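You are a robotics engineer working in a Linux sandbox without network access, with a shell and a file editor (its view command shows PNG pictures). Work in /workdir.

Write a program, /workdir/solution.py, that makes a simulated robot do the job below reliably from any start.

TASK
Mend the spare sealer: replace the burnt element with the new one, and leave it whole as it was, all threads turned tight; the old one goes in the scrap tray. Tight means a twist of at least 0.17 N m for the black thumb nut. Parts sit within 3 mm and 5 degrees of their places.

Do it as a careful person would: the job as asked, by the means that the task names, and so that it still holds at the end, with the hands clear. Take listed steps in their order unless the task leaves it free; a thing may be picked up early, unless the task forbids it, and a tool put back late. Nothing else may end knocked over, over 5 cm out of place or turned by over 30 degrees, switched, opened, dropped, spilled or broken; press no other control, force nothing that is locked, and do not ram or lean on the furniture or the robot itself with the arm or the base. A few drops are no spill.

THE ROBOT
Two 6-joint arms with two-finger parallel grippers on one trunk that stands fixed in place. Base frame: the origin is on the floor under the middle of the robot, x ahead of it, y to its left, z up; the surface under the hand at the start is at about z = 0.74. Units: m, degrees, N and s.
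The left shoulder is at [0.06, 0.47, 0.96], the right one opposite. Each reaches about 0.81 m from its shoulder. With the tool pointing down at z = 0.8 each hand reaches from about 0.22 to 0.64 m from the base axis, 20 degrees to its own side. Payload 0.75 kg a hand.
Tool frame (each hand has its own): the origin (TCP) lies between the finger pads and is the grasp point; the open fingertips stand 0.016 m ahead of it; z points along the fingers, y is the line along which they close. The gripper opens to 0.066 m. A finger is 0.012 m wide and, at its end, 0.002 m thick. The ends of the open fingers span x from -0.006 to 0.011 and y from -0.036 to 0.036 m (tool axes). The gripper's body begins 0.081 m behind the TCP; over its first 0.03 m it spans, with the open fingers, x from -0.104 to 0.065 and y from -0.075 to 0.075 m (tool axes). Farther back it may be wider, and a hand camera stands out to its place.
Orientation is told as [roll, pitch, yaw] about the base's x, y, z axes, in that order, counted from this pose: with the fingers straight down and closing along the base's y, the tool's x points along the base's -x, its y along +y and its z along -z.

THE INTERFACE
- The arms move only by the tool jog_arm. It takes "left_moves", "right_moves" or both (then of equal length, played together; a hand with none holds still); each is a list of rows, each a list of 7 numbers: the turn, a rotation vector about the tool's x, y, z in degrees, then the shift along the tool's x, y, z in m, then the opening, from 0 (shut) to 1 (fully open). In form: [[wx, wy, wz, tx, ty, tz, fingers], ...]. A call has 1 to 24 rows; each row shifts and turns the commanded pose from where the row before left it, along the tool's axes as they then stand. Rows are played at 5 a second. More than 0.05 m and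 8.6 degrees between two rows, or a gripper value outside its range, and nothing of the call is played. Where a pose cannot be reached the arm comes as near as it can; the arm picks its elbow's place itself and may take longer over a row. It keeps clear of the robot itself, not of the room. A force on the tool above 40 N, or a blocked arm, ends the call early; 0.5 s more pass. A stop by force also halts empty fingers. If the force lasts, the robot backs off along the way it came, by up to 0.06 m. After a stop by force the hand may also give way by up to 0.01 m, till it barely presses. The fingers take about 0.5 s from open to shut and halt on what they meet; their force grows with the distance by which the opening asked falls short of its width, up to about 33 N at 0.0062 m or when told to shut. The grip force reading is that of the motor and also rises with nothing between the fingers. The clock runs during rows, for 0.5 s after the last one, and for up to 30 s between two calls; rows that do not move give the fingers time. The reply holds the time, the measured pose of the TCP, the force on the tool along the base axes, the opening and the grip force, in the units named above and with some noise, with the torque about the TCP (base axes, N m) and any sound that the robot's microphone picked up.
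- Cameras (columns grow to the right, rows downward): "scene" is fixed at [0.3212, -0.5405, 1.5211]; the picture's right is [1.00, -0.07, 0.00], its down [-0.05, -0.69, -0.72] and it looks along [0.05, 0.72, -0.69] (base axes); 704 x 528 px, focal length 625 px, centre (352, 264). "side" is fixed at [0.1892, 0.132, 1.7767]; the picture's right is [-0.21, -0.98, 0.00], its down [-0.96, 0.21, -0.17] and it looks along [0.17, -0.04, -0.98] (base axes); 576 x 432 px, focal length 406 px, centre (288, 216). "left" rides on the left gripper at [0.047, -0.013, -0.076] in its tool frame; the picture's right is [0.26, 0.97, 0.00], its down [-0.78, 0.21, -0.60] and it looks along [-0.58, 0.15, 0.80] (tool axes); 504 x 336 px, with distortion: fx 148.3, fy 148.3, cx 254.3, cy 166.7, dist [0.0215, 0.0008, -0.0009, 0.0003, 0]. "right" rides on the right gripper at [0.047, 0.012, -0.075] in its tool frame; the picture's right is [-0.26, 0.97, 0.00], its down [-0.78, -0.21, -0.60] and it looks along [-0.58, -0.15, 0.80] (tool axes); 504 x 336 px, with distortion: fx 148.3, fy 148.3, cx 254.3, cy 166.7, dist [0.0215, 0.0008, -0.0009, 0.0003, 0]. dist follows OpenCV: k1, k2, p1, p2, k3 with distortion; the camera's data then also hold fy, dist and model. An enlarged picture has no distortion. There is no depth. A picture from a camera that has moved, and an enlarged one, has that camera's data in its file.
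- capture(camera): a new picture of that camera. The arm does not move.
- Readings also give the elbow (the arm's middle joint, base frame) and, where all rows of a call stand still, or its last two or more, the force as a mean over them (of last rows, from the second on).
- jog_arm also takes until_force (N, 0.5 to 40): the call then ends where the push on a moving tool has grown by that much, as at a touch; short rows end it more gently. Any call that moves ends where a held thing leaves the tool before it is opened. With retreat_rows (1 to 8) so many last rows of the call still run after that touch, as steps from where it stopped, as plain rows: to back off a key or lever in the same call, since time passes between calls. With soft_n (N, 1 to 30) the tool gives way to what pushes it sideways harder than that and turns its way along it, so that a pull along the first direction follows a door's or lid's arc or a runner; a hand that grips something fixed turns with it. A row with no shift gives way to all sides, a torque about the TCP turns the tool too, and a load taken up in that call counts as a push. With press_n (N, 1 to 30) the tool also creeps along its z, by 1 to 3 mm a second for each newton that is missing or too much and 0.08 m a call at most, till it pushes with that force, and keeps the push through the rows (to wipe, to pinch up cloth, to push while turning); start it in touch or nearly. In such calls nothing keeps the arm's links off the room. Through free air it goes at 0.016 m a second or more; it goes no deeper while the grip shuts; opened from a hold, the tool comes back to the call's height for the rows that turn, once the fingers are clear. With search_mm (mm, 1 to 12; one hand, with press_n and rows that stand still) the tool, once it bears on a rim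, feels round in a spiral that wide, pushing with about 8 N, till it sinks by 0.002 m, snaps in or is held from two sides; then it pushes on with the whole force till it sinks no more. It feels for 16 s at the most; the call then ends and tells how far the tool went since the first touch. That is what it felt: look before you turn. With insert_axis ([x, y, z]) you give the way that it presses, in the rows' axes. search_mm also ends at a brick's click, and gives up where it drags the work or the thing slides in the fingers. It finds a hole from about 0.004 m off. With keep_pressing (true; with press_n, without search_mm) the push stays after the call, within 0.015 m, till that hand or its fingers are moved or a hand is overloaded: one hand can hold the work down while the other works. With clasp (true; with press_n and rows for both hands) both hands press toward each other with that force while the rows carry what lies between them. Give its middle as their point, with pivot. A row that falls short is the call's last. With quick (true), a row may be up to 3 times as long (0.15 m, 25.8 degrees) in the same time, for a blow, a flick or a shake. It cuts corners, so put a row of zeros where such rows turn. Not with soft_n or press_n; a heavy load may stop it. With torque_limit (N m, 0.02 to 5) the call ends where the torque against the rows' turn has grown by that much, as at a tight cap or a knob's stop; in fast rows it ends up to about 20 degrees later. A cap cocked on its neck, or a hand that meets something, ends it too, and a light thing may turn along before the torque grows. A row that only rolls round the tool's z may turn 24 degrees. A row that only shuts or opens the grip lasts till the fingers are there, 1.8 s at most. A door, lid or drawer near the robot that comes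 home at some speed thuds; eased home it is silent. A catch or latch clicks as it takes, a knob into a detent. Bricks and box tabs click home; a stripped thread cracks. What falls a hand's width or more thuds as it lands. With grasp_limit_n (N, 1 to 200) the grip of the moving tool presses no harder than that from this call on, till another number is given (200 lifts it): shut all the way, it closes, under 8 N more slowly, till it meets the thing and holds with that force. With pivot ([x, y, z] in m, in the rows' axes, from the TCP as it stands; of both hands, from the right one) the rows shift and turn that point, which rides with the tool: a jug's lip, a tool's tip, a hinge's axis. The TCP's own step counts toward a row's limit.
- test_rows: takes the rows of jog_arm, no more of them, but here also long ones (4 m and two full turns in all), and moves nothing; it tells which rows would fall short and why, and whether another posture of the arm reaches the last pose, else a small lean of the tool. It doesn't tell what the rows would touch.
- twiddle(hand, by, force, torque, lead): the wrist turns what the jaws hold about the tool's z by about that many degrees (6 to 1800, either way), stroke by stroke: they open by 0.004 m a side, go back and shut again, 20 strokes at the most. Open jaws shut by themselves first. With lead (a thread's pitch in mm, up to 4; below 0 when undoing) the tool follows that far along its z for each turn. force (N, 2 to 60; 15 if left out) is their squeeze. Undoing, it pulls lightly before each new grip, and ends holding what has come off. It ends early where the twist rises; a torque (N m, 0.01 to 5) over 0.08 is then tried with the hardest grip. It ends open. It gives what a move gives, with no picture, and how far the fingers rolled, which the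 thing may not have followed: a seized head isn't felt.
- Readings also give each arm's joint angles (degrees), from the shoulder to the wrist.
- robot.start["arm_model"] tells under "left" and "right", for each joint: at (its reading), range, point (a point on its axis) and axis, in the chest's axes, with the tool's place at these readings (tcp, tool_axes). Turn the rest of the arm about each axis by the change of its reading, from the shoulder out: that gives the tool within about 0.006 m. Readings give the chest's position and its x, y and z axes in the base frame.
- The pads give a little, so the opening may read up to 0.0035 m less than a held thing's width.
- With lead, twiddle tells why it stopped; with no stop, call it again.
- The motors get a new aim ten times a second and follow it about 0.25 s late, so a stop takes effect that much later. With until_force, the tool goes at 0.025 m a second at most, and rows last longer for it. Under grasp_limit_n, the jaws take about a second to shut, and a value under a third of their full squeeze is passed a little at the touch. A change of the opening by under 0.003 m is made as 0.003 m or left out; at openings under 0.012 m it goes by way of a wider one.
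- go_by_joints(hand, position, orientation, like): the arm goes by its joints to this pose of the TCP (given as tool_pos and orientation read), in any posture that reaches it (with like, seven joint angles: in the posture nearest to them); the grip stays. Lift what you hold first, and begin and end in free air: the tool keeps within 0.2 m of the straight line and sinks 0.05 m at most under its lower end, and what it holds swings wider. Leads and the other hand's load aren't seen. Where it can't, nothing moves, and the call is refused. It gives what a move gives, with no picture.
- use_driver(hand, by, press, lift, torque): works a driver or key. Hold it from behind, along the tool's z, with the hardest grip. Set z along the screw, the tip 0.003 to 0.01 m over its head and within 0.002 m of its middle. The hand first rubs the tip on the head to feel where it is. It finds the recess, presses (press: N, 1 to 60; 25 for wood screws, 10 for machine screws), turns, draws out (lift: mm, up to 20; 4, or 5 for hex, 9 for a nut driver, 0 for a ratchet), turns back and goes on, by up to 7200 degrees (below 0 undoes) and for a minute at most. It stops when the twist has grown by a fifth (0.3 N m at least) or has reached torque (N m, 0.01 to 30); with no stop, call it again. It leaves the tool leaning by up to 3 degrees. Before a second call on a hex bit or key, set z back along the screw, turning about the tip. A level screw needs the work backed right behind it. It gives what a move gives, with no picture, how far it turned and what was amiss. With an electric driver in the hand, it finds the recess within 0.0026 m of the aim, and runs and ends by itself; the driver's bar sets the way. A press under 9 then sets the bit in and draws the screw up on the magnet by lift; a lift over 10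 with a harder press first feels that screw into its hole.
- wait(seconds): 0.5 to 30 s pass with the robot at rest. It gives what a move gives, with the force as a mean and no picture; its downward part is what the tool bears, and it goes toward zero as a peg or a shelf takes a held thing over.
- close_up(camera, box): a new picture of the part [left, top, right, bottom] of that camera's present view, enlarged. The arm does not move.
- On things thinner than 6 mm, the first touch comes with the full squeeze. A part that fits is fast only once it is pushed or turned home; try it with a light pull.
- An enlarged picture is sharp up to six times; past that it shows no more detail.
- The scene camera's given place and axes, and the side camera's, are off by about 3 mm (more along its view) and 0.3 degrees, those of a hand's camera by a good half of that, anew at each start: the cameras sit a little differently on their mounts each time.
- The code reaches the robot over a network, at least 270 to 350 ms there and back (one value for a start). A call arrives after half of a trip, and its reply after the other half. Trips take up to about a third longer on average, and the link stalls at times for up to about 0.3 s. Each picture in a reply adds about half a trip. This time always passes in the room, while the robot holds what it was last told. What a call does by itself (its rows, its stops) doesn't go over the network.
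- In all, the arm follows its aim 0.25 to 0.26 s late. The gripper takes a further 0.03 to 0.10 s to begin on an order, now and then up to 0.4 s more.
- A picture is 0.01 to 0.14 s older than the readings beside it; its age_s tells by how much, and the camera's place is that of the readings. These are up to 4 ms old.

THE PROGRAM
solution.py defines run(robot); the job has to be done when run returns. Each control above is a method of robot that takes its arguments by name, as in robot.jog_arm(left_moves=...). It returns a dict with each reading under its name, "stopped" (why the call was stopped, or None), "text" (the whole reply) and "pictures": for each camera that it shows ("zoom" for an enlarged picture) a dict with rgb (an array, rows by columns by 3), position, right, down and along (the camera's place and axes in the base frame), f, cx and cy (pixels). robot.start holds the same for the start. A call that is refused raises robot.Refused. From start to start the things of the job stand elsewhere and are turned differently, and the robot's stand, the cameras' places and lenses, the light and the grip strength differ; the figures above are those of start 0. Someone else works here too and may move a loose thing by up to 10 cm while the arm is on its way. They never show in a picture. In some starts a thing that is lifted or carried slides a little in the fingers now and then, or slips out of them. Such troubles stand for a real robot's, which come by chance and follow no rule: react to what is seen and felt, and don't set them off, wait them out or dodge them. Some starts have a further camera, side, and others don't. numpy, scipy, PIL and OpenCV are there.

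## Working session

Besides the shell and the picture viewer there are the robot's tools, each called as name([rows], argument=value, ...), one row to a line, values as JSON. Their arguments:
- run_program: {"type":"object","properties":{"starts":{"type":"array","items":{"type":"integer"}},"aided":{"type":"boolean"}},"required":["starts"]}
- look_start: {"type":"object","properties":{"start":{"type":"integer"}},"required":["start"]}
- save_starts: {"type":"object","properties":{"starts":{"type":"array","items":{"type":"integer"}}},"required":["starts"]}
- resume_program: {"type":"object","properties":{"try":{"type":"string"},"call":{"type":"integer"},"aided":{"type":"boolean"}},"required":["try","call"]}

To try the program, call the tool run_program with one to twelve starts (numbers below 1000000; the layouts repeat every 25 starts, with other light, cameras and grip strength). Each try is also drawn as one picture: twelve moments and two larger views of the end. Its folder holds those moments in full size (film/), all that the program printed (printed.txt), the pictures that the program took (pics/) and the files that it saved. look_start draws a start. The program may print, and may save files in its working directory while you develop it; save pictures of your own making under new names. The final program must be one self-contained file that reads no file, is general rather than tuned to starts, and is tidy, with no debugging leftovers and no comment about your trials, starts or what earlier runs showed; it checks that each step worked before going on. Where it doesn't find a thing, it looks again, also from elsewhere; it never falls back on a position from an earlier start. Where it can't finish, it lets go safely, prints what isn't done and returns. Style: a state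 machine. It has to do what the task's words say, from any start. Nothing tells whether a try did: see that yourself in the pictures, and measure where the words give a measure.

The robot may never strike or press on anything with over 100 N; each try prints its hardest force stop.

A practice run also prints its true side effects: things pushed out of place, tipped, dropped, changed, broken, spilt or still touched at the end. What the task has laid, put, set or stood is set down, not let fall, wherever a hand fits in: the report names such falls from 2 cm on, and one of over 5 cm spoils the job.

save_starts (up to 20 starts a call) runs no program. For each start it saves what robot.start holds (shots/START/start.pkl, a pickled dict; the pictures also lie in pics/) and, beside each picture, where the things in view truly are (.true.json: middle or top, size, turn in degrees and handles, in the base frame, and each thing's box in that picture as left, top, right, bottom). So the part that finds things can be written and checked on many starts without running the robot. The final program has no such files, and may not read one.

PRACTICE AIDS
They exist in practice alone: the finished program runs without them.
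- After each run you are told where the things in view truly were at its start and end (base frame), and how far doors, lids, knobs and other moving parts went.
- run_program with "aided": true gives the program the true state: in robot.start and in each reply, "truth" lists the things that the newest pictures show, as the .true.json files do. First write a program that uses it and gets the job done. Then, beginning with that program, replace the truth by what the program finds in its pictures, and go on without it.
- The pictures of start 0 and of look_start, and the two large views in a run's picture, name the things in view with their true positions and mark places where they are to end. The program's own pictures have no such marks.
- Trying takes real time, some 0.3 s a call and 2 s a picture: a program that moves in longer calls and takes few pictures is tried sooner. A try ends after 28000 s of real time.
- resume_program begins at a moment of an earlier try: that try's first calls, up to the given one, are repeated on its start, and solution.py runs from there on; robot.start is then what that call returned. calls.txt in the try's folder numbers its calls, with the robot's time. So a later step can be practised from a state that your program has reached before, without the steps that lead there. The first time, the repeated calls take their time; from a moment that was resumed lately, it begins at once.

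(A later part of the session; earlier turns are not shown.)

View /workdir/runs/037_start196017/film.png

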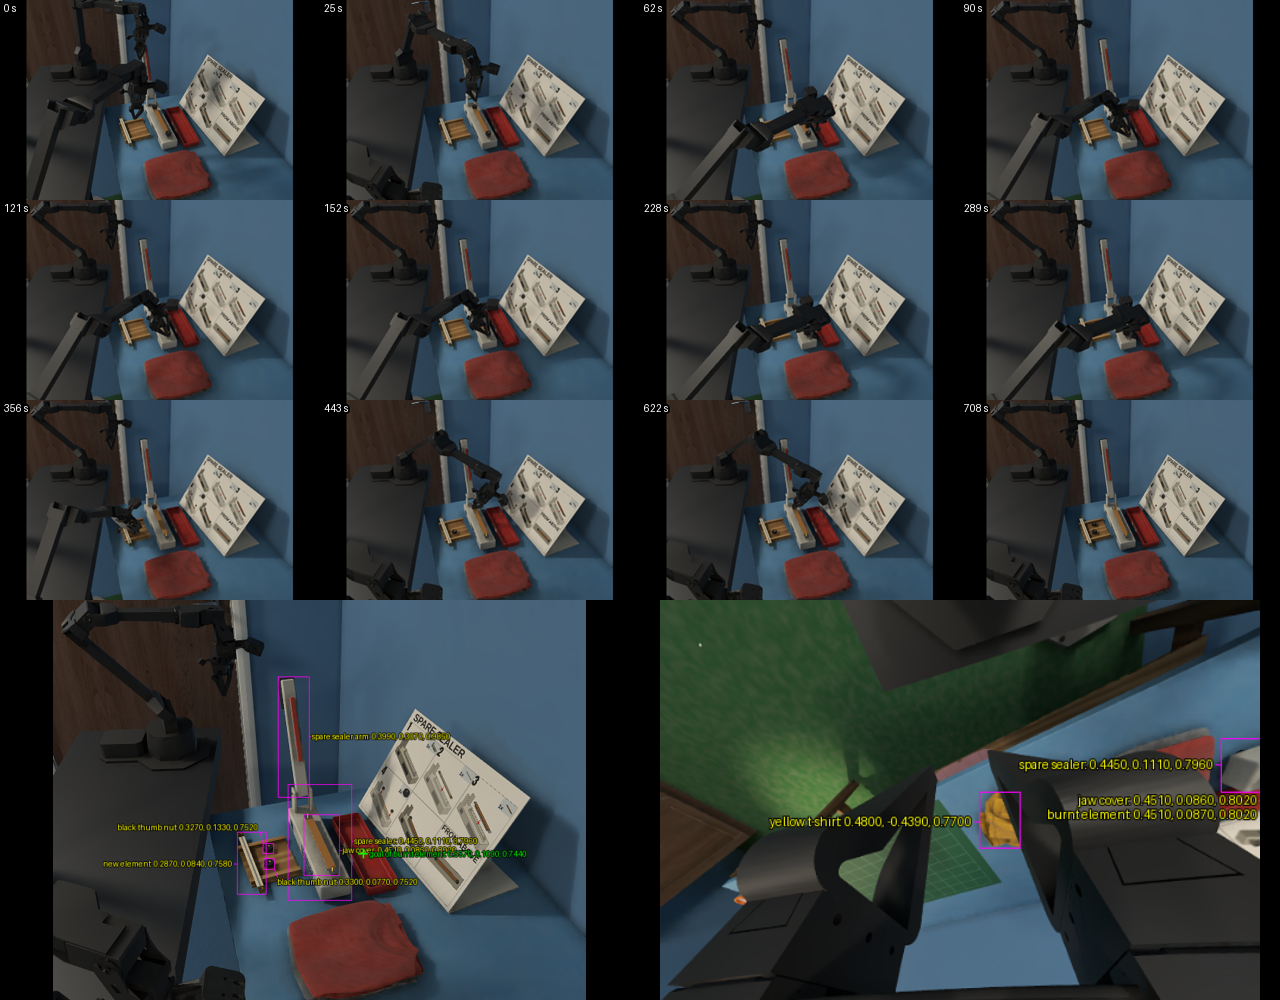

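```bash
cd /workdir && cat src/f_room.py
```

```text
# ---------------------------------------------------------------- keeping clear

TIPS, NUT_GRIP = np.array([(4, 0, 15.5), (3.5, 0, 11)]) * MM
TRAVEL_HEIGHT = TABLE + 89 * MM
ROOMY, CRAMPED = 12, 4


def pick(options, least=CRAMPED):
    """Of tuples that begin with a margin: the first roomy one, or else the best; None if even that is below least."""
    best = None
    for option in filter(None, options):
        if option[0] >= ROOMY:
            return option
        if option[0] > (best[0] if best else least):
            best = option
    return best


def varied(options, attempt):
    """The options with another one in front at every second attempt."""
    first = attempt // 2 % max(len(options), 1)
    return options[first:] + options[:first]


def box_distance(P, boxes):
    boxes = np.array(boxes)[:, :, None] * MM
    outside = np.maximum(np.maximum(boxes[:, 0] - P, P - boxes[:, 1]), 0)
    return np.sqrt((outside ** 2).sum(-1).min())


def line_distance(P, a, b):
    along = np.clip((P - a) @ (b - a) / np.sum((b - a) ** 2), 0, 1)
    return np.linalg.norm(P - a - along[:, None] * (b - a), axis=1).min()


def nut_grasp(underside, yaw, lean):
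    """The tool pose that holds an upright nut with the fingertips' lowest corner 4.5 mm above its underside."""
    return pointing_down(underside + EZ * (4.5 + 4.5 * np.cos(lean) + 5 * abs(np.sin(lean))) * MM, yaw, lean, NUT_GRIP)


def holds(part, free):
    """Ranks of holds, the best first: a cant and tool poses, in the part's frame; free is the room (mm) under the part.

    A strip is taken off its middle, so that the hand's camera sees one hole from above and the other between the fingers,
    and with the very fingertips, so that they do not clamp the bar under an element.
    The later ranks are for a part that lies awkwardly; it follows the hand's cant as the fingers shut.
    """
    def along(tips, *groups):
        return [pointing_down(np.array([x, 0, tips + 5 * abs(np.sin(lean))]) * MM, 0, lean, TIPS)
                for xs in groups for lean in np.array([0, 10, 20, -10, 30, 38]) * DEG for x in xs]

    if part.is_nut:
        usual = awkward = [nut_grasp(np.zeros(3), 0, lean * DEG) for lean in (0, -10, 10, -20, 20, -29, 29, 38)]
    else:
        usual = along(1.5 - np.clip(free, 0, 4), (38, 26, 50), (60, 12))
        awkward = along(0.5, (38, 60, 12), (75, -12, -38), (90, -70))
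    return [(np.eye(4), usual)] + [(spin(cant * DEG * EX), awkward) for cant in (0, 10, -10, 18, -18)]


def gape(part):
    """The opening (mm) with which the fingers pass the part."""
    return 2 * part.box[1, 1] + 13


class Room:
    """Keeps the hands, their loads and the forearms off the sealer, the leaflet behind it and the loose things."""

    HAND = (((-16, -76, -98), (16, 76, -69)), ((16, -25, -98), (65, 25, -70)),
            ((-104, -24, -135), (-20, 24, -88)), ((-30, -30, -230), (30, 30, -96)))
    CORNERS = np.vstack([wire(box, 999) for box in HAND])
    FINGERS = ((-4, 10, 6, 8, 16), (-7, 12, 10, 0, 8), (-11, 13, 17, -12, 0), (-16, 17, 22, -26, -12), (-28, 25, 26, -69, -26))
    RAISED = frame(turn(-115 * DEG * EY), (-159 * MM, 0, 100 * MM))
    TALL = np.vstack([wire(CHEEKS), apply(RAISED, wire(((0, -16, -8), (295, 16, 35)))),
                      apply(RAISED, wire(((85, -8, -33), (240, 8, -8)))),
                      [(x * MM, (175 + 0.7 * z) * MM, z * MM) for x in range(-250, 300, 25) for z in range(0, 270, 25)]])
    BARE = np.vstack([wire(BODY), wire(((-110, -6, 48), (110, 6, 60)))] + [wire(((x - 2, -2, 60), (x + 2, 2, 78))) for x in (-STUD_X, STUD_X)])
    RAILS = np.vstack([wire(rail, 6) for rail in RAILS])
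    STAND = np.array([(x, y, z) for x, z in ((0.13, 0.82), (0.178, 0.82), (0.178, 0.79)) for y in np.arange(-0.6, 0.6, 0.015)])

    def __init__(self, scene):
        self.scene, self.sealer = scene, scene.sealer

    def fingers(self, opening):
        return [((x0, -opening / 2 - y, z0), (x1, opening / 2 + y, z1)) for x0, x1, y, z0, z1 in self.FINGERS]

    def clearance(self, arm, q, opening):
        T, axes, points = arm.chain.links(q + arm.error[:6])
        T = T @ twist(arm.error[6:])
        here = inv(T) @ self.sealer.pose
        tall, stand = apply(here, self.TALL), apply(inv(T), self.STAND)
        low = [self.BARE] + [apply(part.seat, part.wire) for part in self.scene.parts if self.scene.mounted(part)]
        found = [box_distance(np.vstack([tall, stand, apply(here, np.vstack(low))]), self.HAND),
                 box_distance(np.vstack([tall, stand]), self.fingers(opening)) + 6 * MM,
                 apply(T, self.CORNERS)[:, 2].min() - TABLE - 22 * MM]
        if arm.load:
            found.append(box_distance(apply(inv(arm.load.local), np.vstack([tall, stand])), [arm.load.box]))
        _, shoulder, elbow, middle, wrist, _ = points
        motor, tall = -arm.side * 11 * MM * axes[4], apply(self.sealer.pose, self.TALL)
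        links = ((shoulder, elbow, 45), (elbow, elbow + 0.15 * (middle - elbow), 48), (elbow, middle, 28), (middle + motor, wrist + motor, 38))
        return min(found + [line_distance(tall, a, b) - radius * MM for a, b, radius in links])

    def margin(self, arm, opening, *poses):
        """The room (mm) that the arm has at these poses; a degree that a joint has to spare counts as about 2 mm."""
        found = []
        for T in poses:
            q, spare = arm.posture(T)
            if q is None:
                return 2 * spare
            found += [2 + 2 * spare, self.clearance(arm, q, opening) / MM]
        return min(found)

    def lowest(self, arm, T):
        """The height of the lowest point of the fingertips and their load, with the tool at T."""
        P = [apply(T, TIPS)]
        if arm.load:
            P += list(apply(T @ arm.load.local, arm.load.corners))
        return np.min(P, 0)[2]

    def above(self, arm, T):
        """T, raised to where the hand and its load pass over everything but the press arm."""
        return shift(z=max(0.0, TRAVEL_HEIGHT - self.lowest(arm, T))) @ T

    def route(self, arm, goal, opening):
        """Joint angles on a clear way to the goal: the direct one, or one by stops that are drawn ever farther from it."""
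        start, end = arm.pose_at(arm.aim), arm.posture(goal)[0]
        if end is None:
            raise Trouble(f"the {arm.hand} hand cannot reach there")
        floor = min(self.lowest(arm, start), self.lowest(arm, goal), TRAVEL_HEIGHT) - 4 * MM
        ends = [(T, min(ROOMY * MM, self.clearance(arm, q, opening)) - 3 * MM) for T, q in ((start, arm.aim), (goal, end))]

        def clear(q):
            T = arm.pose_at(q)
            needed = min(2 * ROOMY * MM, *[room + 0.1 * gap(T, there) for there, room in ends])
            return T[0, 3] > 0.18 and self.lowest(arm, T) > floor and self.clearance(arm, q, opening) > needed

        line, chance = [start] + between(start, goal, 0.05, 1), np.random.default_rng(0)
        trees, stop = ([[arm.aim]], [[end]]), end
        for width in np.minimum(np.arange(10, 400) / 60, 1):
            if stop is not None and clear(stop):
                nearest = [tree[:1] + sorted(tree[1:], key=lambda way: np.linalg.norm(way[-1] - stop))[:2] for tree in trees]
                ways = [next((way + [stop] for way in tree if all(map(clear, arm.sweep([way[-1], stop], 20)))), None) for tree in nearest]
                if all(ways):
                    return arm.sweep(ways[0] + ways[1][-2::-1])
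                for tree, way in zip(trees, ways):
                    tree += [way] if way else []
            T, (x, y, z, yaw) = chance.choice(line), width * chance.uniform((-0.12, -0.15, 0, -1), (0.1, 0, 0.15, 1))
            stop, spare = arm.posture(shift(x, y, z) @ spin(yaw * EZ, T[:3, 3]) @ T)
            stop = stop if spare > 5 else None
        raise Trouble(f"there is no clear way for the {arm.hand} hand")

    def travel(self, arm, goal, opening=None):
        opening = arm.opening if opening is None or arm.load else opening
        arm.follow(self.route(arm, goal, max(opening, arm.width)), opening)

    def vantages(self, arm, target, distance):
        """Poses from which the hand's camera sees the target from the robot's side, the most upright first."""
        home = np.arctan2(*(arm.chain.shoulder - target)[1::-1]) % (2 * np.pi)
        for lean in np.array([10, 20, 30, 0, 40, 50, -15, 60]) * DEG:
            for share in (0.3, 0.0, 0.6, 1.0, -0.5, -1.0):
                eye = arm.mount[:3, 3] + distance * unit((-0.18, 0, 1))
                T = self.above(arm, pointing_down(target, np.pi + share * (home - np.pi), lean, eye))
                if self.margin(arm, OPENING, T, shift(0.015, 0, 0) @ T) > ROOMY:
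                    yield T
                    break

    def standoff(self, arm, T, opening, attempt):
        """A clear pose some way above T, another one at each attempt."""
        steps = (0, 0, 45), (20, 0, 40), (10, -30, 35), (40, 0, 25), (0, 0, 20), (20, -20, 15)
        for step in np.roll(steps, -2 * attempt, axis=0):
            above = shift(*self.sealer.pose[:3, :3] @ step * MM) @ T
            if self.margin(arm, opening, above) > ROOMY:
                return above
        return T

    def strokes(self, arm, nut):
        """Ways to turn a nut: merit, lean, and the tool's yaws from the clockwise end on."""
        point = (self.sealer.pose @ nut.seat)[:3, 3]
        yaws = np.arctan2(*(arm.chain.shoulder - point)[1::-1]) + np.arange(-175, 176, 6.25) * DEG
        for lean in np.array([0, 10, -10, 20, -20, 29, -29, 36, -36, 42]) * DEG:
            best, run = [], []
            for yaw in yaws:
                T = nut_grasp(point, yaw, lean)
                run = run + [yaw] if self.margin(arm, gape(nut), T, self.above(arm, T)) > ROOMY else []
                best = max(best, run, key=len)
            trim = max(0, (len(best) - 29) // 2)
            best = np.array(best[trim:len(best) - trim])
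            if len(best) > 4:
                yield np.ptp(best) - abs(lean), lean, best

    def turned(self, arm, part, T):
        """The poses that look just like T, those that suit the arm best first."""
        if part.is_nut:
            home = np.arctan2(*(arm.chain.shoulder - T[:3, 3])[1::-1])
            return [flat(*T[:2, 3], home + d * DEG, T[2, 3]) for d in sorted(range(-165, 181, 15), key=abs)]
        return sorted([T, T @ spin(np.pi * EZ)], key=lambda each: -arm.side * each[1, 0])

    def neighbours(self, part):
        """Points on the sealer's body and on the parts that lie about, but this one."""
        return np.vstack([apply(each.pose, each.wire) for each in self.scene.loose(part) + [self.sealer]])

    def access(self, arm, part, T, hold):
        """The margin with which the hand comes down on the part at T, or with it."""
        tool, rest, tray = T @ hold, self.scene.rest, self.scene.tray
        P = np.vstack([self.neighbours(part), apply(tray.pose, tray.wire), apply(rest.pose, self.RAILS)])
        fingers = box_distance(apply(inv(tool), P), self.fingers(gape(part) - 4)) / MM
        return min(3 * fingers + 1, self.margin(arm, gape(part), tool, shift(z=max(0.0, TRAVEL_HEIGHT - T[2, 3])) @ tool))

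    def spot(self, arm, part, hold, goal, now):
        """The margin and the pose, in the goal's frame, of a free spot for the part that suits this hold; or None."""
        if goal is self.scene.tray:
            return self.tray_spot(arm, part, hold, now)
        if goal is self.sealer:
            spots = [part.seat]
        else:
            xs, ys = ((20, -20, 35, -35, 0), (-4, 8, 14)) if part.is_nut else ((0, 15, -15, 30, -30), (38, 32, 44, 26, 49, -42))
            others, spacing = self.neighbours(part), (14 if part.is_nut else 7) * MM
            spots = [shift(x * MM, y * MM, self.scene.level(part, goal) * MM) for y in ys for x in xs]
            spots = [T for T in spots if box_distance(apply(inv(goal.pose @ T), others), [part.box]) > spacing]
        return pick((self.access(arm, part, T, hold), inv(goal.pose) @ T) for spot in spots
                    for T in self.turned(arm, part, goal.pose @ spot) if part.is_nut or T[:3, 0] @ now[:3, 0] > -0.3)

    def tray_spot(self, arm, part, hold, now):
        """The tray lies at the edge of the reach, so search for the tilt and the least height that get the strip into it."""
        tray = self.scene.tray
        facing = np.eye(4) if tray.pose[:3, 0] @ now[:3, 0] > 0 else spin(np.pi * EZ)
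        hull = np.vstack([part.corners] + [apply(hold, finger_corners(gape(part) - 4, side)[:4]) for side in (-1, 1)])

        def rate(p):
            T = twist(np.r_[p[:2] * MM, 0, p[3:] * DEG]) @ facing
            P = apply(T, hull) / MM
            T = shift(z=(7 + abs(p[2]) - P[:, 2].min()) * MM) @ T
            inside = (np.array([132, 34.5]) - np.abs(P[:, :2])).min()
            fall = T[2, 3] / MM - 4
            margin = min(self.access(arm, part, tray.pose @ T, hold), 1.5 * inside, 2 * (42 - fall), 20)
            return min(margin, 0.25 * margin + 10) + 3 - 0.3 * fall - np.clip(fall - 15, 0, 7), T

        chance, p = np.random.default_rng(0), np.array([0.0, 2, 3, 8, 0, 0])
        best = rate(p)
        for width in np.geomspace(8, 1, 600 if arm.load else 150):
            q = p + width * chance.normal(size=6) * (1, 1, 1, 1, 0.4, 0.4)
            other = rate(q)
            if other[0] > best[0]:
                p, best = q, other
            if best[0] < -6 * width and not arm.load:
                break
        return pick([best], -5 if arm.load else CRAMPED)

    def slot(self):
        """The width (mm) of the slot between the sealer and the tray behind it, at the tray's two ends."""
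        corners = np.array([(x, TRAY[0][1], 0) for x, _, _ in TRAY]) * MM
        return apply(inv(self.sealer.pose) @ self.scene.tray.pose, corners)[:, 1] / MM - BODY[1][1]

    def pulls(self, arms, most):
        """Ways to draw the tray up to the sealer, by most mm, with shut fingers inside its near wall.

        Each is a margin, an arm, and the first and last tool pose in the sealer's frame.
        """
        wall = np.array([np.clip(1.5 * np.diff(self.slot())[0], -40, 40), TRAY[0][1], 0]) * MM
        x, y, _ = apply(inv(self.sealer.pose) @ self.scene.tray.pose, wall) / MM

        def tool(y, lean, roll):
            point = np.array([x, y, 13]) * MM
            return spin(roll * EY, point) @ pointing_down(point, -np.pi / 2, lean, TIPS)

        for lean, roll, arm in product(np.array([0, 7, 14, 22]) * DEG, np.array([0, 10, 18]) * DEG, arms):
            stop = max(BODY[1][1] + 12 + 33 * np.tan(lean), y + 10 + 13 * np.tan(lean) - most)
            first, last = tool(y + 28, lean + 12 * DEG, -arm.side * roll), tool(stop, lean, -arm.side * roll)
            low = [self.sealer.pose @ T for T in (first, last)]
            yield self.margin(arm, 0, *low, *[self.above(arm, T) for T in low]), arm, first, last

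    def way(self, arms, part, goal, attempt):
        """A way to take the part so that it can be brought to the goal: margin, arm, cant, hold, and the part's pose turned to suit; or None."""
        def rate(cant, hold, arm):
            start = pick((self.access(arm, part, T, cant @ hold), T) for T in self.turned(arm, part, part.pose))
            end = start and self.spot(arm, part, hold, goal, start[1])
            return end and (min(start[0], end[0]), arm, cant, hold, start[1])

        arms = sorted(arms, key=lambda arm: np.linalg.norm(arm.chain.shoulder - (part.pose + goal.pose)[:3, 3] / 2))
        for cant, rank in holds(part, (part.pose[2, 3] - self.scene.floor(part.pose[:3, 3])) / MM):
            way = pick(rate(cant, hold, arm) for hold in varied(rank, attempt) for arm in arms)
            if way:
                return way
        return None
```

```bash
cd /workdir && cat src/g_job.py
```

```text
# ---------------------------------------------------------------- the job

class Missing(Trouble):
    def __init__(self, thing, where="where it was"):
        super().__init__(f"the {thing.name} is not {where}")
        self.thing = thing


class Job:
    """The state machine. A state does one step and checks it, or raises Trouble; decide picks the state that follows."""

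    PATIENCE = 9
    TWIST = 0.21
    LEEWAY = 42

    def __init__(self, robot):
        self.link = Link(robot)
        self.arms = [Arm(self.link, hand) for hand in HANDS]
        self.scene = scene = Scene(self.link, self.arms)
        self.room = Room(scene)
        front, rear = scene.nuts
        self.tasks = [(front, scene.rest), (rear, scene.rest), (scene.cover, scene.rest), (scene.burnt, scene.tray),
                      (scene.new, scene.sealer), (scene.cover, scene.sealer), (rear, scene.sealer), (front, scene.sealer)]
        self.arm, self.surveyed, self.uncalibrated, self.missing, self.tight = self.arms[1], False, list(self.arms), [], []
        self.troubles, self.fewest, self.stuck, self.skipped, self.drawn_from = 0, len(self.tasks), False, [], []

    def run(self):
        state = self.decide()
        while state:
            try:
                state()
                state = self.decide()
            except Trouble as why:
                print(f"{state.__name__}: {why}")
                self.troubles, self.stuck = self.troubles + 1, state == self.back_off
                if isinstance(why, Missing):
                    self.missing[:0] = [stand for stand in (self.scene.rest, self.scene.tray) if why.thing.holder is stand] + [why.thing]
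                state = self.back_off if self.troubles <= self.PATIENCE or self.skip() else None
        self.finish()

    def decide(self):
        if not self.surveyed:
            return self.survey
        if self.uncalibrated:
            return self.calibrate
        if self.missing:
            return self.search
        while self.tasks and self.is_done(*self.tasks[0]):
            self.tasks.pop(0)
        if len(self.tasks) < self.fewest:
            self.troubles, self.fewest = 0, len(self.tasks)
        if not self.tasks:
            return None
        part, goal = self.tasks[0]
        if self.arm.load:
            return self.fit if goal is self.scene.sealer else self.set_down
        if part.is_nut and self.scene.mounted(part):
            return self.tighten if goal is self.scene.sealer else self.undo
        if goal is self.scene.tray and self.scene.mounted(part) and self.room.slot().mean() > 10 and len(self.drawn_from) < 3:
            return self.draw_up
        return self.take

    def skip(self):
        """Give up on a burnt element that is out of the sealer, so that the sealer is made whole all the same."""
        burnt = self.scene.burnt
        if not self.tasks or self.tasks[0][0] is not burnt or burnt.holder is not None:
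            return False
        self.skipped, self.tasks = [(burnt, self.scene.tray)], [task for task in self.tasks if task[0] is not burnt]
        self.missing, self.troubles = [thing for thing in self.missing if thing not in self.skipped[0]], 0
        return True

    def is_done(self, part, goal):
        return part.holder is goal and (part in self.tight or not (part.is_nut and goal is self.scene.sealer))

    # ------------------------------------------------------------ pieces of the states

    def use(self, arm):
        if arm is not self.arm:
            self.room.travel(self.arm, self.arm.home)
            self.arm = arm

    def look(self, thing):
        if not self.scene.watch(self.arm, thing):
            raise Missing(self.scene.sealer if self.scene.mounted(thing) and not self.scene.sealer.seen else thing)

    def rise(self, pace=10):
        here = self.arm.pose_at(self.arm.aim)
        if self.room.lowest(self.arm, here) < TRAVEL_HEIGHT - 3 * MM:
            self.arm.move(self.room.above(self.arm, here), pace=pace)

    def close_in(self, thing, aim, height, opening):
        """Come from above to height mm over the tool pose aim(), which follows what is seen of the thing on the way."""
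        arm, room, planned = self.arm, self.room, aim()
        room.travel(arm, room.standoff(arm, room.above(arm, planned), opening, self.troubles), opening)
        self.look(thing)
        if gap(planned, aim()) > 20 * MM:
            raise Trouble(f"the {thing.name} has moved")
        low = shift(z=height * MM) @ aim()
        room.travel(arm, room.above(arm, low))
        if self.room.lowest(arm, low) < TRAVEL_HEIGHT:
            arm.move(low)
        self.look(thing)

    def seize(self, part):
        self.arm.grip(0)
        if abs(self.arm.width + 0.7 - 2 * part.box[1, 1]) > 3:
            raise Missing(part, "between the fingers")

    def lift(self, part, held):
        """Raise the part, whose pose in the tool frame is held, and see that neither end hangs down on a stud."""
        arm = self.arm
        arm.load, part.holder, part.local = part, arm, shift(y=-held[1, 3]) @ held
        self.rise(pace=3)
        self.scene.fit_load(arm, arm.look(apply(part.pose, part.marks)))
        self.rise(pace=3)

    def release(self, holder):
        """Let go of the load, rise, and see where it has come to lie."""
        part, self.arm.load = self.arm.load, None
        part.put(levelled(part.pose, TABLE + self.scene.level(part, holder) * MM), holder)
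        self.arm.grip(gape(part) - 4)
        self.rise()
        self.look(part)
        if self.scene.support(part) is not holder:
            raise Missing(part, f"lying right on the {holder.name}")

    def prepare_turning(self, nut, way, suits=lambda arm, lean: True):
        """Choose a hand and its strokes (way 1 undoes), and bring it to the start of the first: lean, yaws."""
        options = sorted([(*each, arm) for arm in self.arms for each in self.room.strokes(arm, nut)], key=lambda each: -each[0])
        choice = next((each for each in varied(options, self.troubles) if suits(each[3], each[1])), None)
        if choice is None:
            raise Trouble(f"no hand can turn the {nut.name}")
        _, lean, yaws, arm = choice
        yaws = yaws[::way]
        self.use(arm)
        self.close_in(nut, lambda: nut_grasp(nut.pose[:3, 3], yaws[-1], lean), 18, gape(nut))
        arm.move(*[nut_grasp(nut.pose[:3, 3] + 18 * MM * EZ, yaw, lean) for yaw in yaws[::-1]], pace=20)
        self.look(nut)
        arm.settle(nut_grasp(nut.pose[:3, 3] + 15 * MM * EZ, yaws[0], lean), within=1.5)
        arm.move(nut_grasp(nut.pose[:3, 3], yaws[0], lean), pace=5)
        return lean, yaws

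    def stroke(self, nut, lean, yaws, pull, **options):
        """Grip the nut and turn it, pulling up by pull mm (or pressing): whether it went all the way, and by how many mm the hand rose."""
        arm = self.arm
        self.look(nut)
        poses = [nut_grasp(nut.pose[:3, 3] + z * MM * EZ, yaw, lean) for yaw, z in zip(yaws, np.linspace(0, pull, len(yaws)))]
        arm.settle(poses[0], within=1.2)
        self.seize(nut)
        before = arm.pose[2, 3]
        self.scene.bearings.doubt(2, 1)
        return arm.move(*poses[1:], pace=20, free=False, **options), (arm.pose[2, 3] - before) / MM

    def tug(self, height):
        """Tell the hand to rise by this many mm; returns by how many what it holds has let it."""
        before = self.arm.pose[2, 3]
        self.arm.move(shift(z=height * MM) @ self.arm.pose_at(self.arm.aim), pace=3, free=False)
        return (self.arm.pose[2, 3] - before) / MM

    def swing_back(self, nut, lean, yaws):
        """Open and go back to the start of the stroke; returns the turns that it has made."""
        reached = np.argmax(np.cos(yaws - heading(self.arm.pose)))
        poses = [nut_grasp(nut.pose[:3, 3], yaw, lean) for yaw in yaws[reached::-1]]
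        self.arm.move(poses[0], opening=gape(nut), hold=2, free=False)
        self.arm.move(*poses[1:] or poses, pace=20)
        return abs(yaws[reached] - yaws[0]) / (2 * np.pi)

    # ------------------------------------------------------------ the states

    def survey(self):
        """Find the things roughly in the fixed cameras (on a second try in the hands' too), and draw the hands back."""
        scene = self.scene
        views = scene.fixed_views() + [view for arm in self.arms if self.troubles for view in arm.look()]
        for arm in self.arms:
            arm.anchor()
            _, y, z = arm.pose[:3, 3]
            arm.move(pointing_down(np.array([0.25, y, min(z + 0.02, 1.12)]), np.pi), pace=25)
        scene.sealer.put(flat(0.45, 0, -np.pi / 2))
        for thing, beside in ((scene.sealer, scene.sealer), (scene.rest, scene.sealer), (scene.tray, scene.sealer), (scene.new, scene.rest)):
            found = scene.candidates(thing, views, beside.pose, 0.08 if thing is scene.new else 0.28, 40)
            if thing is scene.sealer and not found:
                raise Trouble("no camera shows the sealer")
            thing.put(found[0] if found else beside.pose)
        scene.bearings.begin(scene.sealer.pose)
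        scene.new.put(scene.new.pose, scene.rest)
        self.surveyed, self.missing = True, [scene.tray, scene.rest, scene.new]

    def calibrate(self):
        """Find where a hand's camera sits, and by the sight of the sealer where the hand truly is."""
        arm, sealer = self.uncalibrated[0], self.scene.sealer
        self.use(arm)
        for T in self.room.vantages(arm, apply(sealer.pose, (0.02, 0, 0.05)), 0.25):
            self.room.travel(arm, T)
            if arm.fit_mount() and self.scene.search(arm, sealer, sealer.pose):
                self.uncalibrated.pop(0)
                return
        raise Trouble(f"the {arm.hand} hand's camera shows no sealer")

    def search(self):
        """Look for a missing thing from above its last place, then where the fixed cameras suggest."""
        thing, scene, arm = self.missing[0], self.scene, self.arm
        last = thing.pose
        thing.put(last)
        if thing is scene.sealer:
            scene.bearings.doubt(15, 4)

        def places():
            yield last
            self.room.travel(arm, arm.home)
            yield from apart(scene.candidates(thing, scene.fixed_views(), last, 0.25, 90), 0.05)[:3]
            yield from [shift(x, y) @ last for x, y in ((0, 0.1), (0, -0.1), (0.1, 0), (-0.08, 0))]

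        for T in places():
            for vantage in varied(list(self.room.vantages(arm, T[:3, 3], 0.22)), self.troubles)[:1]:
                self.room.travel(arm, vantage, OPENING)
            if scene.search(arm, thing, T):
                self.missing.pop(0)
                return
        raise Trouble(f"the {thing.name} is not to be found")

    def undo(self):
        nut, goal = self.tasks[0]
        lean, yaws = self.prepare_turning(
            nut, 1, lambda arm, lean: self.room.spot(arm, nut, nut_grasp(np.zeros(3), 0, lean), goal, nut.pose) is not None)
        turns = 0
        while turns < 10:
            nearly_off = turns > 4.2 or nut.local[2, 3] > (NUT_SEAT + 3) * MM
            _, rose = self.stroke(nut, lean, yaws, 5 * nearly_off)
            if nearly_off and rose > 2.5:
                if self.tug(6) > 1.5:
                    self.lift(nut, inv(nut_grasp(np.zeros(3), 0, lean)))
                    return
                self.arm.move(nut_grasp(nut.pose[:3, 3], yaws[-1], lean), pace=4, free=False)
            turns += self.swing_back(nut, lean, yaws)
        raise Trouble(f"the {nut.name} does not come off")

    def draw_up(self):
        """Close the slot between the sealer and the tray, where the fingers could not reach a fallen element."""
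        tray, sealer, width = self.scene.tray, self.scene.sealer, self.room.slot().mean()
        self.drawn_from.append(tray.pose)
        leeway = self.LEEWAY - gap(tray.pose, self.drawn_from[0]) / MM
        pull = leeway > max(5, width - 15) and pick(self.room.pulls(self.arms, leeway))
        if not pull:
            return
        _, arm, first, last = pull
        inside = inv(tray.pose) @ sealer.pose @ first
        self.use(arm)
        self.close_in(tray, lambda: tray.pose @ inside, 50, 50)
        arm.grip(0)
        arm.move(tray.pose @ inside, pace=6)
        self.missing.append(tray)
        arm.move(sealer.pose @ last, pace=3, free=False)
        self.rise()

    def take(self):
        """Pick the part up. A nut that is hemmed in lets the other one go first."""
        part, goal = self.tasks[0]
        way = self.room.way(self.arms, part, goal, self.troubles)
        if way is None:
            if all(each.is_nut for each, _ in self.tasks):
                self.tasks.reverse()
            raise Missing(part, f"where a hand can bring it to the {goal.name}")
        _, arm, cant, hold, T = way
        say('way', untwist(cant)[3] / DEG, way[0], arm.hand, apply(hold, TIPS) / MM)
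        grasp = cant @ hold
        part.put(T, part.holder)
        self.use(arm)
        self.close_in(part, lambda: part.pose @ grasp, 18, gape(part))
        arm.settle(shift(z=14 * MM) @ part.pose @ grasp, within=1.5)
        arm.move(part.pose @ grasp, pace=4)
        arm.settle(part.pose @ grasp, tries=2)
        self.seize(part)
        held = inv(arm.pose) @ part.pose @ cant
        if self.tug(10) < 5.5:
            raise Missing(part, "free to be lifted")
        self.lift(part, held)

    def destination(self):
        """A function that gives the tool pose at which the load lies on a free spot of the task's goal."""
        part, goal = self.tasks[0]
        spot = self.room.spot(self.arm, part, inv(part.local), goal, part.pose)
        if spot is None:
            raise Trouble(f"the {self.arm.hand} hand cannot bring the {part.name} to the {goal.name}")
        return lambda z=0: shift(z=z * MM) @ goal.pose @ spot[1] @ inv(part.local)

    def set_down(self):
        (part, goal), arm = self.tasks[0], self.arm
        aim = self.destination()
        self.close_in(goal, aim, 30, arm.width)
        arm.settle(aim(22), within=2)
        arm.move(aim(-1), pace=4, free=False)
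        self.release(goal)

    def fit(self):
        """Lower the load onto its studs."""
        part, arm, scene = self.arm.load, self.arm, self.scene
        aim = self.destination()
        hover = STUD_TOP + 5 - part.seat[2, 3] / MM - (7.5 if part is scene.cover else 0)
        depth = THREAD * part.is_nut
        self.close_in(scene.sealer, aim, hover + 3, arm.width)
        for _ in range(5):
            arm.settle(aim(hover), apply(part.local, part.marks), within=0.6)
            self.look(scene.sealer)
            say('hover', scene.misfit(part))
            if part.seen and scene.misfit(part)[0] < 1.0:
                break
        if not part.seen or scene.misfit(part)[0] > 2.5:
            raise Trouble(f"the {part.name} could not be lined up with its studs")
        low = aim(depth - 2)
        for radius in np.array([0, 1.2, 2.4]) * MM:
            circle = [shift(radius * np.cos(a), radius * np.sin(a)) @ low for a in np.arange(8 * (radius > 0)) * np.pi / 4]
            arm.move(*circle, low, pace=2, free=False)
            self.look(scene.sealer)
            aside, high = scene.misfit(part)
            say('fit', aside, high)
            if aside > 6 or not depth + 2.5 < high < depth + 10:
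                break
        if aside > 6 or high > (depth + 3 if part.is_nut else 10):
            raise Trouble(f"the {part.name} did not go onto its studs")
        self.release(scene.sealer)
        say('fitted', scene.misfit(part))

    def tighten(self):
        """Run the nut down until its twist stops two strokes in a row, then turn on until the fingers slip over a flute."""
        nut = self.tasks[0][0]
        lean, yaws = self.prepare_turning(nut, -1)
        turns = stalls = 0
        while stalls < 2:
            if turns > 7.5:
                raise Trouble(f"the {nut.name} does not come tight")
            free, _ = self.stroke(nut, lean, yaws, -3, torque_limit=self.TWIST)
            say('tighten', f'{turns:.2f} {free} z {nut.local[2, 3] / MM:.2f} roll {self.arm.reading("wrist_torque") @ self.arm.pose[:3, 2]:.3f}', self.arm.reading('wrist_torque'), self.arm.width)
            stalls = 0 if free else stalls + 1
            turns += self.swing_back(nut, lean, yaws)
        if self.scene.misfit(nut)[1] > 3.5 and turns < 5:
            self.tasks.insert(0, (nut, self.scene.rest))
            raise Trouble(f"the {nut.name} binds above its seat")
        self.stroke(nut, lean, yaws[:7], -1)
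        self.swing_back(nut, lean, yaws[:7])
        self.rise()
        self.tight.append(nut)

    def back_off(self):
        """After trouble: note what has slipped out, let go of what is stuck or not being carried, and rise.

        A load that keeps giving trouble is put back, to be taken anew.
        """
        arm, part = self.arm, self.arm.load
        detour = part, self.scene.sealer if part is self.scene.burnt else self.scene.rest
        if part and (self.stuck or arm.width < 2 * part.box[1, 1] - 5):
            part.put(levelled(part.pose, self.scene.floor(part.pose[:3, 3])))
            arm.load = None
            self.missing.insert(0, part)
        elif part and self.troubles % 3 == 0 and self.tasks[0] != detour:
            self.tasks.insert(0, detour)
        if not arm.load:
            arm.grip(max(arm.opening, min(OPENING, arm.width + 10)))
        if self.surveyed:
            self.rise(pace=5)

    def finish(self):
        """Put down what is still held, take the hand away and tell how things stand."""
        arm, undone = self.arm, self.skipped + self.tasks
        try:
            if arm.load:
                drop = self.room.lowest(arm, arm.pose) - self.scene.floor(arm.load.pose[:3, 3]) - 12 * MM
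                arm.move(shift(z=-max(drop, 0)) @ arm.pose, pace=4, free=False)
                arm.load = None
            arm.grip(min(OPENING, arm.width + 10))
            if self.surveyed:
                self.rise()
                self.room.travel(arm, arm.home)
        except Trouble as why:
            print(f"finish: {why}")
        for part, goal in undone:
            print(f"Not done: {part.name} to the {goal.name}")
        if not undone:
            print("Done: the new element is in, the cover is on, both nuts are tight and the old element is in the tray.")


def run(robot):
    Job(robot).run()
```

```bash
cd /workdir && ls dev runs/037_start196017 | head -120; cat dev/mock.py; cat dev/fake_snap.py; cat dev/recal.py; cat mk.py
```

```text
dev:
ba.py
base.py
cal.py
debug.py
drop.py
e1.py
e10.py
e11.py
e12.py
e2.py
e3.py
e4.py
e5.py
e6.py
e7.py
e8.py
e9.py
ed.py
ev.py
fake_snap.py
kin.py
l.py
lifts.py
mock.py
mounts.py
near.py
noside.py
off.py
ov.py
p.py
pic.py
q.sh
recal.py
replay.py
rim.py
rim2.py
s.sh
snap.py
t1.py
t2.py
t3.py
tr.sh
tt.sh
twin.py
twist.py
vis.py
wb.py
wb2.py
x2.py

runs/037_start196017:
calls.txt
film
film.png
pics
printed.txt
solution.py
"""Offline smoke test: ideal arms, oracle vision. mock.py seed... ; seeds <12 are the saved layouts; env EV=move|slip"""
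exec(open('/workdir/dev/t2.py').read())
import traceback, io, contextlib
say=lambda *a:0
BASE=pickle.load(open('shots/0/start.pkl','rb'))
def layout(n,rng):
    if n<12: return sealer_true(n),tp(n,'strip rest',0),tp(n,'scrap tray',0)
    S=flat(rng.uniform(.42,.49),rng.choice([-1,1])*rng.uniform(.03,.15),rng.uniform(-106,-70)*DEG)
    return S,flat(*apply(S,(rng.uniform(-.06,.065),-rng.uniform(.122,.152),0))[:2],heading(S)+rng.uniform(-12,12)*DEG),flat(*apply(S,(rng.uniform(-.025,.025),rng.uniform(.102,.12),0))[:2],heading(S)+rng.uniform(-7,7)*DEG)
class Mock:
    class Refused(Exception): pass
    def __init__(s,n,ev):
        s.rng=rng=np.random.default_rng(n); s.start=dict(BASE); s.t=0; s.n=0; s.ev=ev; s.notes=[]
        S,R,T=layout(n,rng); s.true={'sealer':S,'strip rest':R,'scrap tray':T,'new element':R@shift(0,-.044,.016),'cover':S@shift(z=.0575),'burnt element':S@shift(z=.06),'front nut':S@shift(.1,0,.0665),'rear nut':S@shift(-.1,0,.0665)}
        s.turns={'front nut':0.,'rear nut':0.}; s.ch={h:Chain(BASE,h) for h in HANDS}; s.q={h:np.array(BASE[h+'_joint angles'])[s.ch[h].used]*DEG for h in HANDS}
        s.err={h:rng.normal(size=6)*np.array([1,.5,.7,2.7,1.5,1.6])*DEG for h in HANDS}
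        for h,y in zip(HANDS,(.17,-.17)): s.q[h]=s.ch[h].posture(pointing_down(np.array([.33,.6*S[1,3]+y,1.03+.25*y]),np.pi),np.zeros(6))[0]
        s.cmd={h:s.ch[h].pose(s.q[h]) for h in HANDS}; s.w={h:66. for h in HANDS}; s.held={h:None for h in HANDS}; s.tq={h:0 for h in HANDS}; s.force=200; s.when=rng.integers(0,8); s.after=rng.integers(1,30); s.carried=0; s.start.update(s.reply())
    def goto(s,h,T):
        c=s.ch[h]; q,ok=c.solve(T,s.q[h]); ok=ok and (q>c.range[:,0]-.05).all() and (q<c.range[:,1]+.05).all(); s.cmd[h]=T
        if ok: sag,play=c.trail(q-c.trail(q)[0]); s.q[h]=np.clip(s.q[h],q-sag-play,q-sag+play)
        return ok
    def reply(s,stopped=None,text=''):
        s.n+=1; r=dict(stopped=stopped,text=text,time_s=s.t)
        if s.n>4000: raise RuntimeError('endless')
        for h in HANDS:
            T=s.ch[h].pose(s.q[h]); a=np.zeros(7); a[s.ch[h].used]=s.q[h]/DEG
            r.update({h+'_tool_pos':T[:3,3],h+'_orientation':Rotation.from_matrix(T[:3,:3]*(-1,1,-1)).as_euler('xyz',degrees=True),h+'_joint angles':a,h+'_grip_width':s.w[h]*MM,h+'_grasp_force':min(33,s.force),h+'_wrist_torque':np.array([0,0,s.tq[h]]),h+'_contact_force':np.zeros(3)})
        return r
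    def go_by_joints(s,hand,position,orientation,like): s.goto(hand,read_pose(position,orientation)); return s.reply()
    def wait(s,seconds): return s.reply()
    def drop(s,h):
        name=s.held[h][0]; s.held[h]=None; T=s.true[name]; P=apply(inv(s.true['sealer']),T[:3,3])/MM; nut='nut' in name
        if name in s.turns: return
        if abs(P[1])<2 and abs(abs(P[0])-100*nut)<2:
            s.true[name]=s.true['sealer']@shift(np.sign(P[0])*.1*nut,0,.0713 if nut else .0575 if name=='cover' else .06)
            if nut: s.turns[name]=6.
            return
        z=0
        for k,box,zz in(('sealer',BODY,48),('strip rest',REST,5 if nut else 16),('scrap tray',TRAY,4)):
            Q=apply(inv(s.true[k]),T[:3,3])[:2]/MM
            if (Q>box[0][:2]).all() and (Q<box[1][:2]).all(): z=zz
        if z==48 and abs(P[1])<18: T=shift(*s.true['sealer'][:3,1]*(np.sign(P[1])*18-P[1])*MM)@T
        s.true[name]=flat(*T[:2,3],heading(T),TABLE+z*MM)
    def jog_arm(s,left_moves=None,right_moves=None,**k):
        h='left' if left_moves else 'right'; rows=left_moves or right_moves; s.force=k.get('grasp_limit_n',s.force); s.t+=.5; assert len(rows)<=24
        for r in rows: assert np.linalg.norm(r[3:6])<=.05 and np.linalg.norm(r[:3])<=8.6,r
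        for r in rows:
            A=s.ch[h].pose(s.q[h]+s.err[h]); s.t+=.2
            if not s.goto(h,s.cmd[h]@twist(np.r_[r[3:6],np.array(r[:3])*DEG])): return s.reply(text='out of reach')
            T=s.ch[h].pose(s.q[h]+s.err[h]); op=r[6]*66
            P=apply(inv(s.true['scrap tray']),apply(T,TIPS))/MM
            if not s.held[h] and op<1 and P[2]<25 and abs(P[0])<130 and -36<P[1]<-26:
                S=s.true['sealer']; L=inv(S)@s.true['scrap tray']; L[1,3]+=(P[1]+26)*MM; m=max(L[1,3]/MM-73.5,0)/135; s.true['scrap tray']=S@flat(*L[:2,3],np.clip(heading(L),-m,m),0)
            if s.held[h] and op>s.w[h]+1: s.drop(h)
            if s.held[h]:
                name,L=s.held[h]
                if name in s.turns:
                    s.turns[name]+=untwist(T@inv(A))[5]/2/np.pi
                    if s.turns[name]<-.005 and 'torque_limit' in k: s.turns[name]=0; return s.reply('stopped: the torque grew')
                    s.tq[h]=.15+(s.turns[name]<=0)*.02*min(33,s.force); s.turns[name]=max(0,s.turns[name]); s.true[name][2,3]=TABLE+(66.5+.8*min(6,s.turns[name]))*MM
                    up=(T@L)[2,3]-s.true[name][2,3]
                    if s.turns[name]>6 and up>.001: del s.turns[name]
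                    else: s.q[h]=s.ch[h].solve(shift(z=-up)@T,s.q[h])[0]-s.err[h]
                else:
                    s.true[name]=T@L; s.carried+=(8-len(s.job.tasks)==s.when)
                    if s.ev=='slip' and s.carried==s.after: s.ev=None; s.drop(h); s.w[h]=0; s.notes.append(f'slip {name} {apply(inv(s.true["sealer"]),s.true[name][:3,3])/MM}'); return s.reply('the held thing left the tool')
                continue
            s.w[h]=op
            for p in s.job.scene.parts:
                L=inv(T)@s.true[p.name]; P=apply(inv(L),(.004,0,.013))/MM
                if op<2*p.box[1,1] and abs(P[0])<p.box[1,0] and abs(P[1])<8 and -9<P[2]<p.box[1,2]: s.held[h]=p.name,L; s.w[h]=2*p.box[1,1]-.7; break
        return s.reply()
    def disturb(s):
        if s.ev=='move' and 8-len(s.job.tasks)==s.when and not s.job.missing and not s.job.uncalibrated:
            s.ev=None; part,goal=s.job.tasks[0]; name=os.environ.get('WHAT') or (goal.name if s.job.scene.mounted(part) else s.rng.choice([part.name,'strip rest'])); th={t.name:t for t in [s.job.scene.sealer,s.job.scene.rest,s.job.scene.tray]+s.job.scene.parts}
            group=[name]+[p.name for p in s.job.scene.parts if p.holder is th[name]]
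            for _ in range(300):
                a=s.rng.uniform(0,7); D=shift(*s.rng.uniform(.03,.1)*np.array([np.cos(a),np.sin(a)]),TABLE-s.true[name][2,3])
                W=np.vstack([apply(D@s.true[g],th[g].wire) for g in group])
                if W[:,0].min()>.2 and W[:,0].max()<.66 and all(box_distance(apply(inv(s.true[o]),W)*(1,1,0),[t.box*(1,1,0)])>.008 for o,t in th.items() if o not in group):
                    for g in group: s.true[g]=D@s.true[g]
                    s.notes.append(f'moved {name} to {s.true[name][:2,3]/MM}'); return
class V:
    def __init__(s,pose): s.pose=pose; s.clear=np.zeros(1)
    def hide(s,*a): pass
    def shows(s,p): P=apply(inv(s.pose),p); return P[2]>.02 and abs(P[0])<1.7*P[2] and abs(P[1])<1.13*P[2]
def oracle(thing,views,near):
    T=M.true[thing.name]
    if views and not any(views[0].shows(p) for p in apply(T,thing.corners)): return None
    return flat(*T[:2,3],heading(near),T[2,3]) if thing.is_nut else T if T[:3,0]@near[:3,0]>0 else T@spin(np.pi*EZ)
def mfit(self,thing,views,guesses,prior,least=0):
    T=oracle(thing,views,guesses[0]) if guesses else None; thing.seen=T is not None and min(gap(T,g) for g in guesses)<.008; return T if thing.seen else None
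def msight(self,arm,views,model,guess=None):
    model(np.array([0,-.1,.2])); T=M.true['sealer']
    if gap(T,self.sealer.pose if guess is None else guess)>.01: return False
    arm.error=np.r_[M.err[arm.hand],np.zeros(6)]; self.begin(T); return True
def mcand(self,thing,views,near,span,turns):
    T=oracle(thing,views,near); return [T] if T is not None and np.abs(T-near)[:2,3].max()<span else []
def mstand(s,t,v,g):
    T=mfit(s,t,v,g,0)
    if T is not None: t.put(T)
Scene.fit_stand=mstand
Scene.fit,Bearings.sight,Scene.candidates,Scene.fixed_views=mfit,msight,mcand,lambda s:[]
Arm.look=lambda s,points=():M.disturb() or [V(s.pose@s.mount)]; Arm.fit_mount=lambda s:True
if __name__=='__main__':
  for n in [k for a in sys.argv[1:] for k in (range(*map(int,a.split(':'))) if ':' in a else [int(a)])]:
    M=Mock(n,os.environ.get('EV')); t=time.time(); out=io.StringIO(); lay=' '.join(f'{M.true[k][:2,3]/MM}{heading(M.true[k])/DEG:.0f}' for k in('sealer','strip rest','scrap tray'))
    with contextlib.redirect_stdout(out):
        try: M.job=Job(M); M.job.run()
        except Exception: print(traceback.format_exc()[-900:])
    L=out.getvalue().split('\n'); ok=any(l.startswith('Done') for l in L); L=[l for l in dict.fromkeys(L) if l and not l.startswith(('Done','Not done'))]
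    if not ok or not os.environ.get('Q'): print(n,'OK' if ok else 'FAIL '+lay,f'{M.t:.0f}s cpu {time.time()-t:.0f}',*M.notes,'|',' | '.join(L),flush=True)
exec(open('/workdir/dev/rim.py').read().split('J=setup(5)')[0])
src=open('/workdir/dev/debug.py').read(); exec(src[src.index('def snapshot'):src.index('def wrap')])
J=setup(83730); S=J.scene; S.tray.put(flat(.551,.029,-96*DEG)); S.burnt.put(flat(.52,.06,-95*DEG,.75)); J.tasks=J.tasks[3:]; J.arm=J.arms[0]
J.missing=[S.rest,S.new,S.cover,*S.nuts,S.tray,S.burnt]; st=J.link.robot.start; d='runs/034_start83730'
pickle.dump(snapshot(J),open(d+'/snap0403.pkl','wb'))
pickle.dump(dict(arm_model=st['arm_model'],gains=J.link.gains,pictures={k:dict(v,rgb=v['rgb'].shape) for k,v in st['pictures'].items()}),open(d+'/start.pkl','wb')); print(J.link.gains)
def EXPERIMENT(job):
    for a in job.arms: a.anchor(); a.opening = a.width
    job.uncalibrated = [job.arms[0]]
    job.run()
#!/usr/bin/env python
"""mk.py [run call] [extra.py] [stop=..]: build the debug solution, optionally resuming from a snapshot"""
import sys,glob,pickle,base64,os
src=''.join(open(f).read() for f in sorted(glob.glob('/workdir/src/*.py')))
a=sys.argv[1:]
if a[:1]==['final']: open('/workdir/solution.py','w').write(''.join(l for l in src.splitlines(True) if not l.strip().startswith('say('))); sys.exit()
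src+=open('/workdir/dev/debug.py').read()
if a and a[0].startswith('runs/'):
    d=pickle.load(open(f'{a[0]}/snap{int(a[1]):04d}.pkl','rb')); st=a[0]+'/start.pkl'
    if not os.path.exists(st): st=sorted(glob.glob('runs/*_'+a[0].split('_')[-1]+'/start.pkl'))[-1]
    d.update(pickle.load(open(st,'rb')))
    src+=f"\nSNAP_N={int(a[1])}\nSNAP={base64.b64encode(pickle.dumps(d))!r}\n"; a=a[2:]
for x in a:
    src+=f"\nDBG['{x.split('=')[0]}']={x.split('=')[1]}\n" if '=' in x else '\n'+open(x).read()
open('/workdir/solution.py','w').write(src); compile(src,'s','exec')
```

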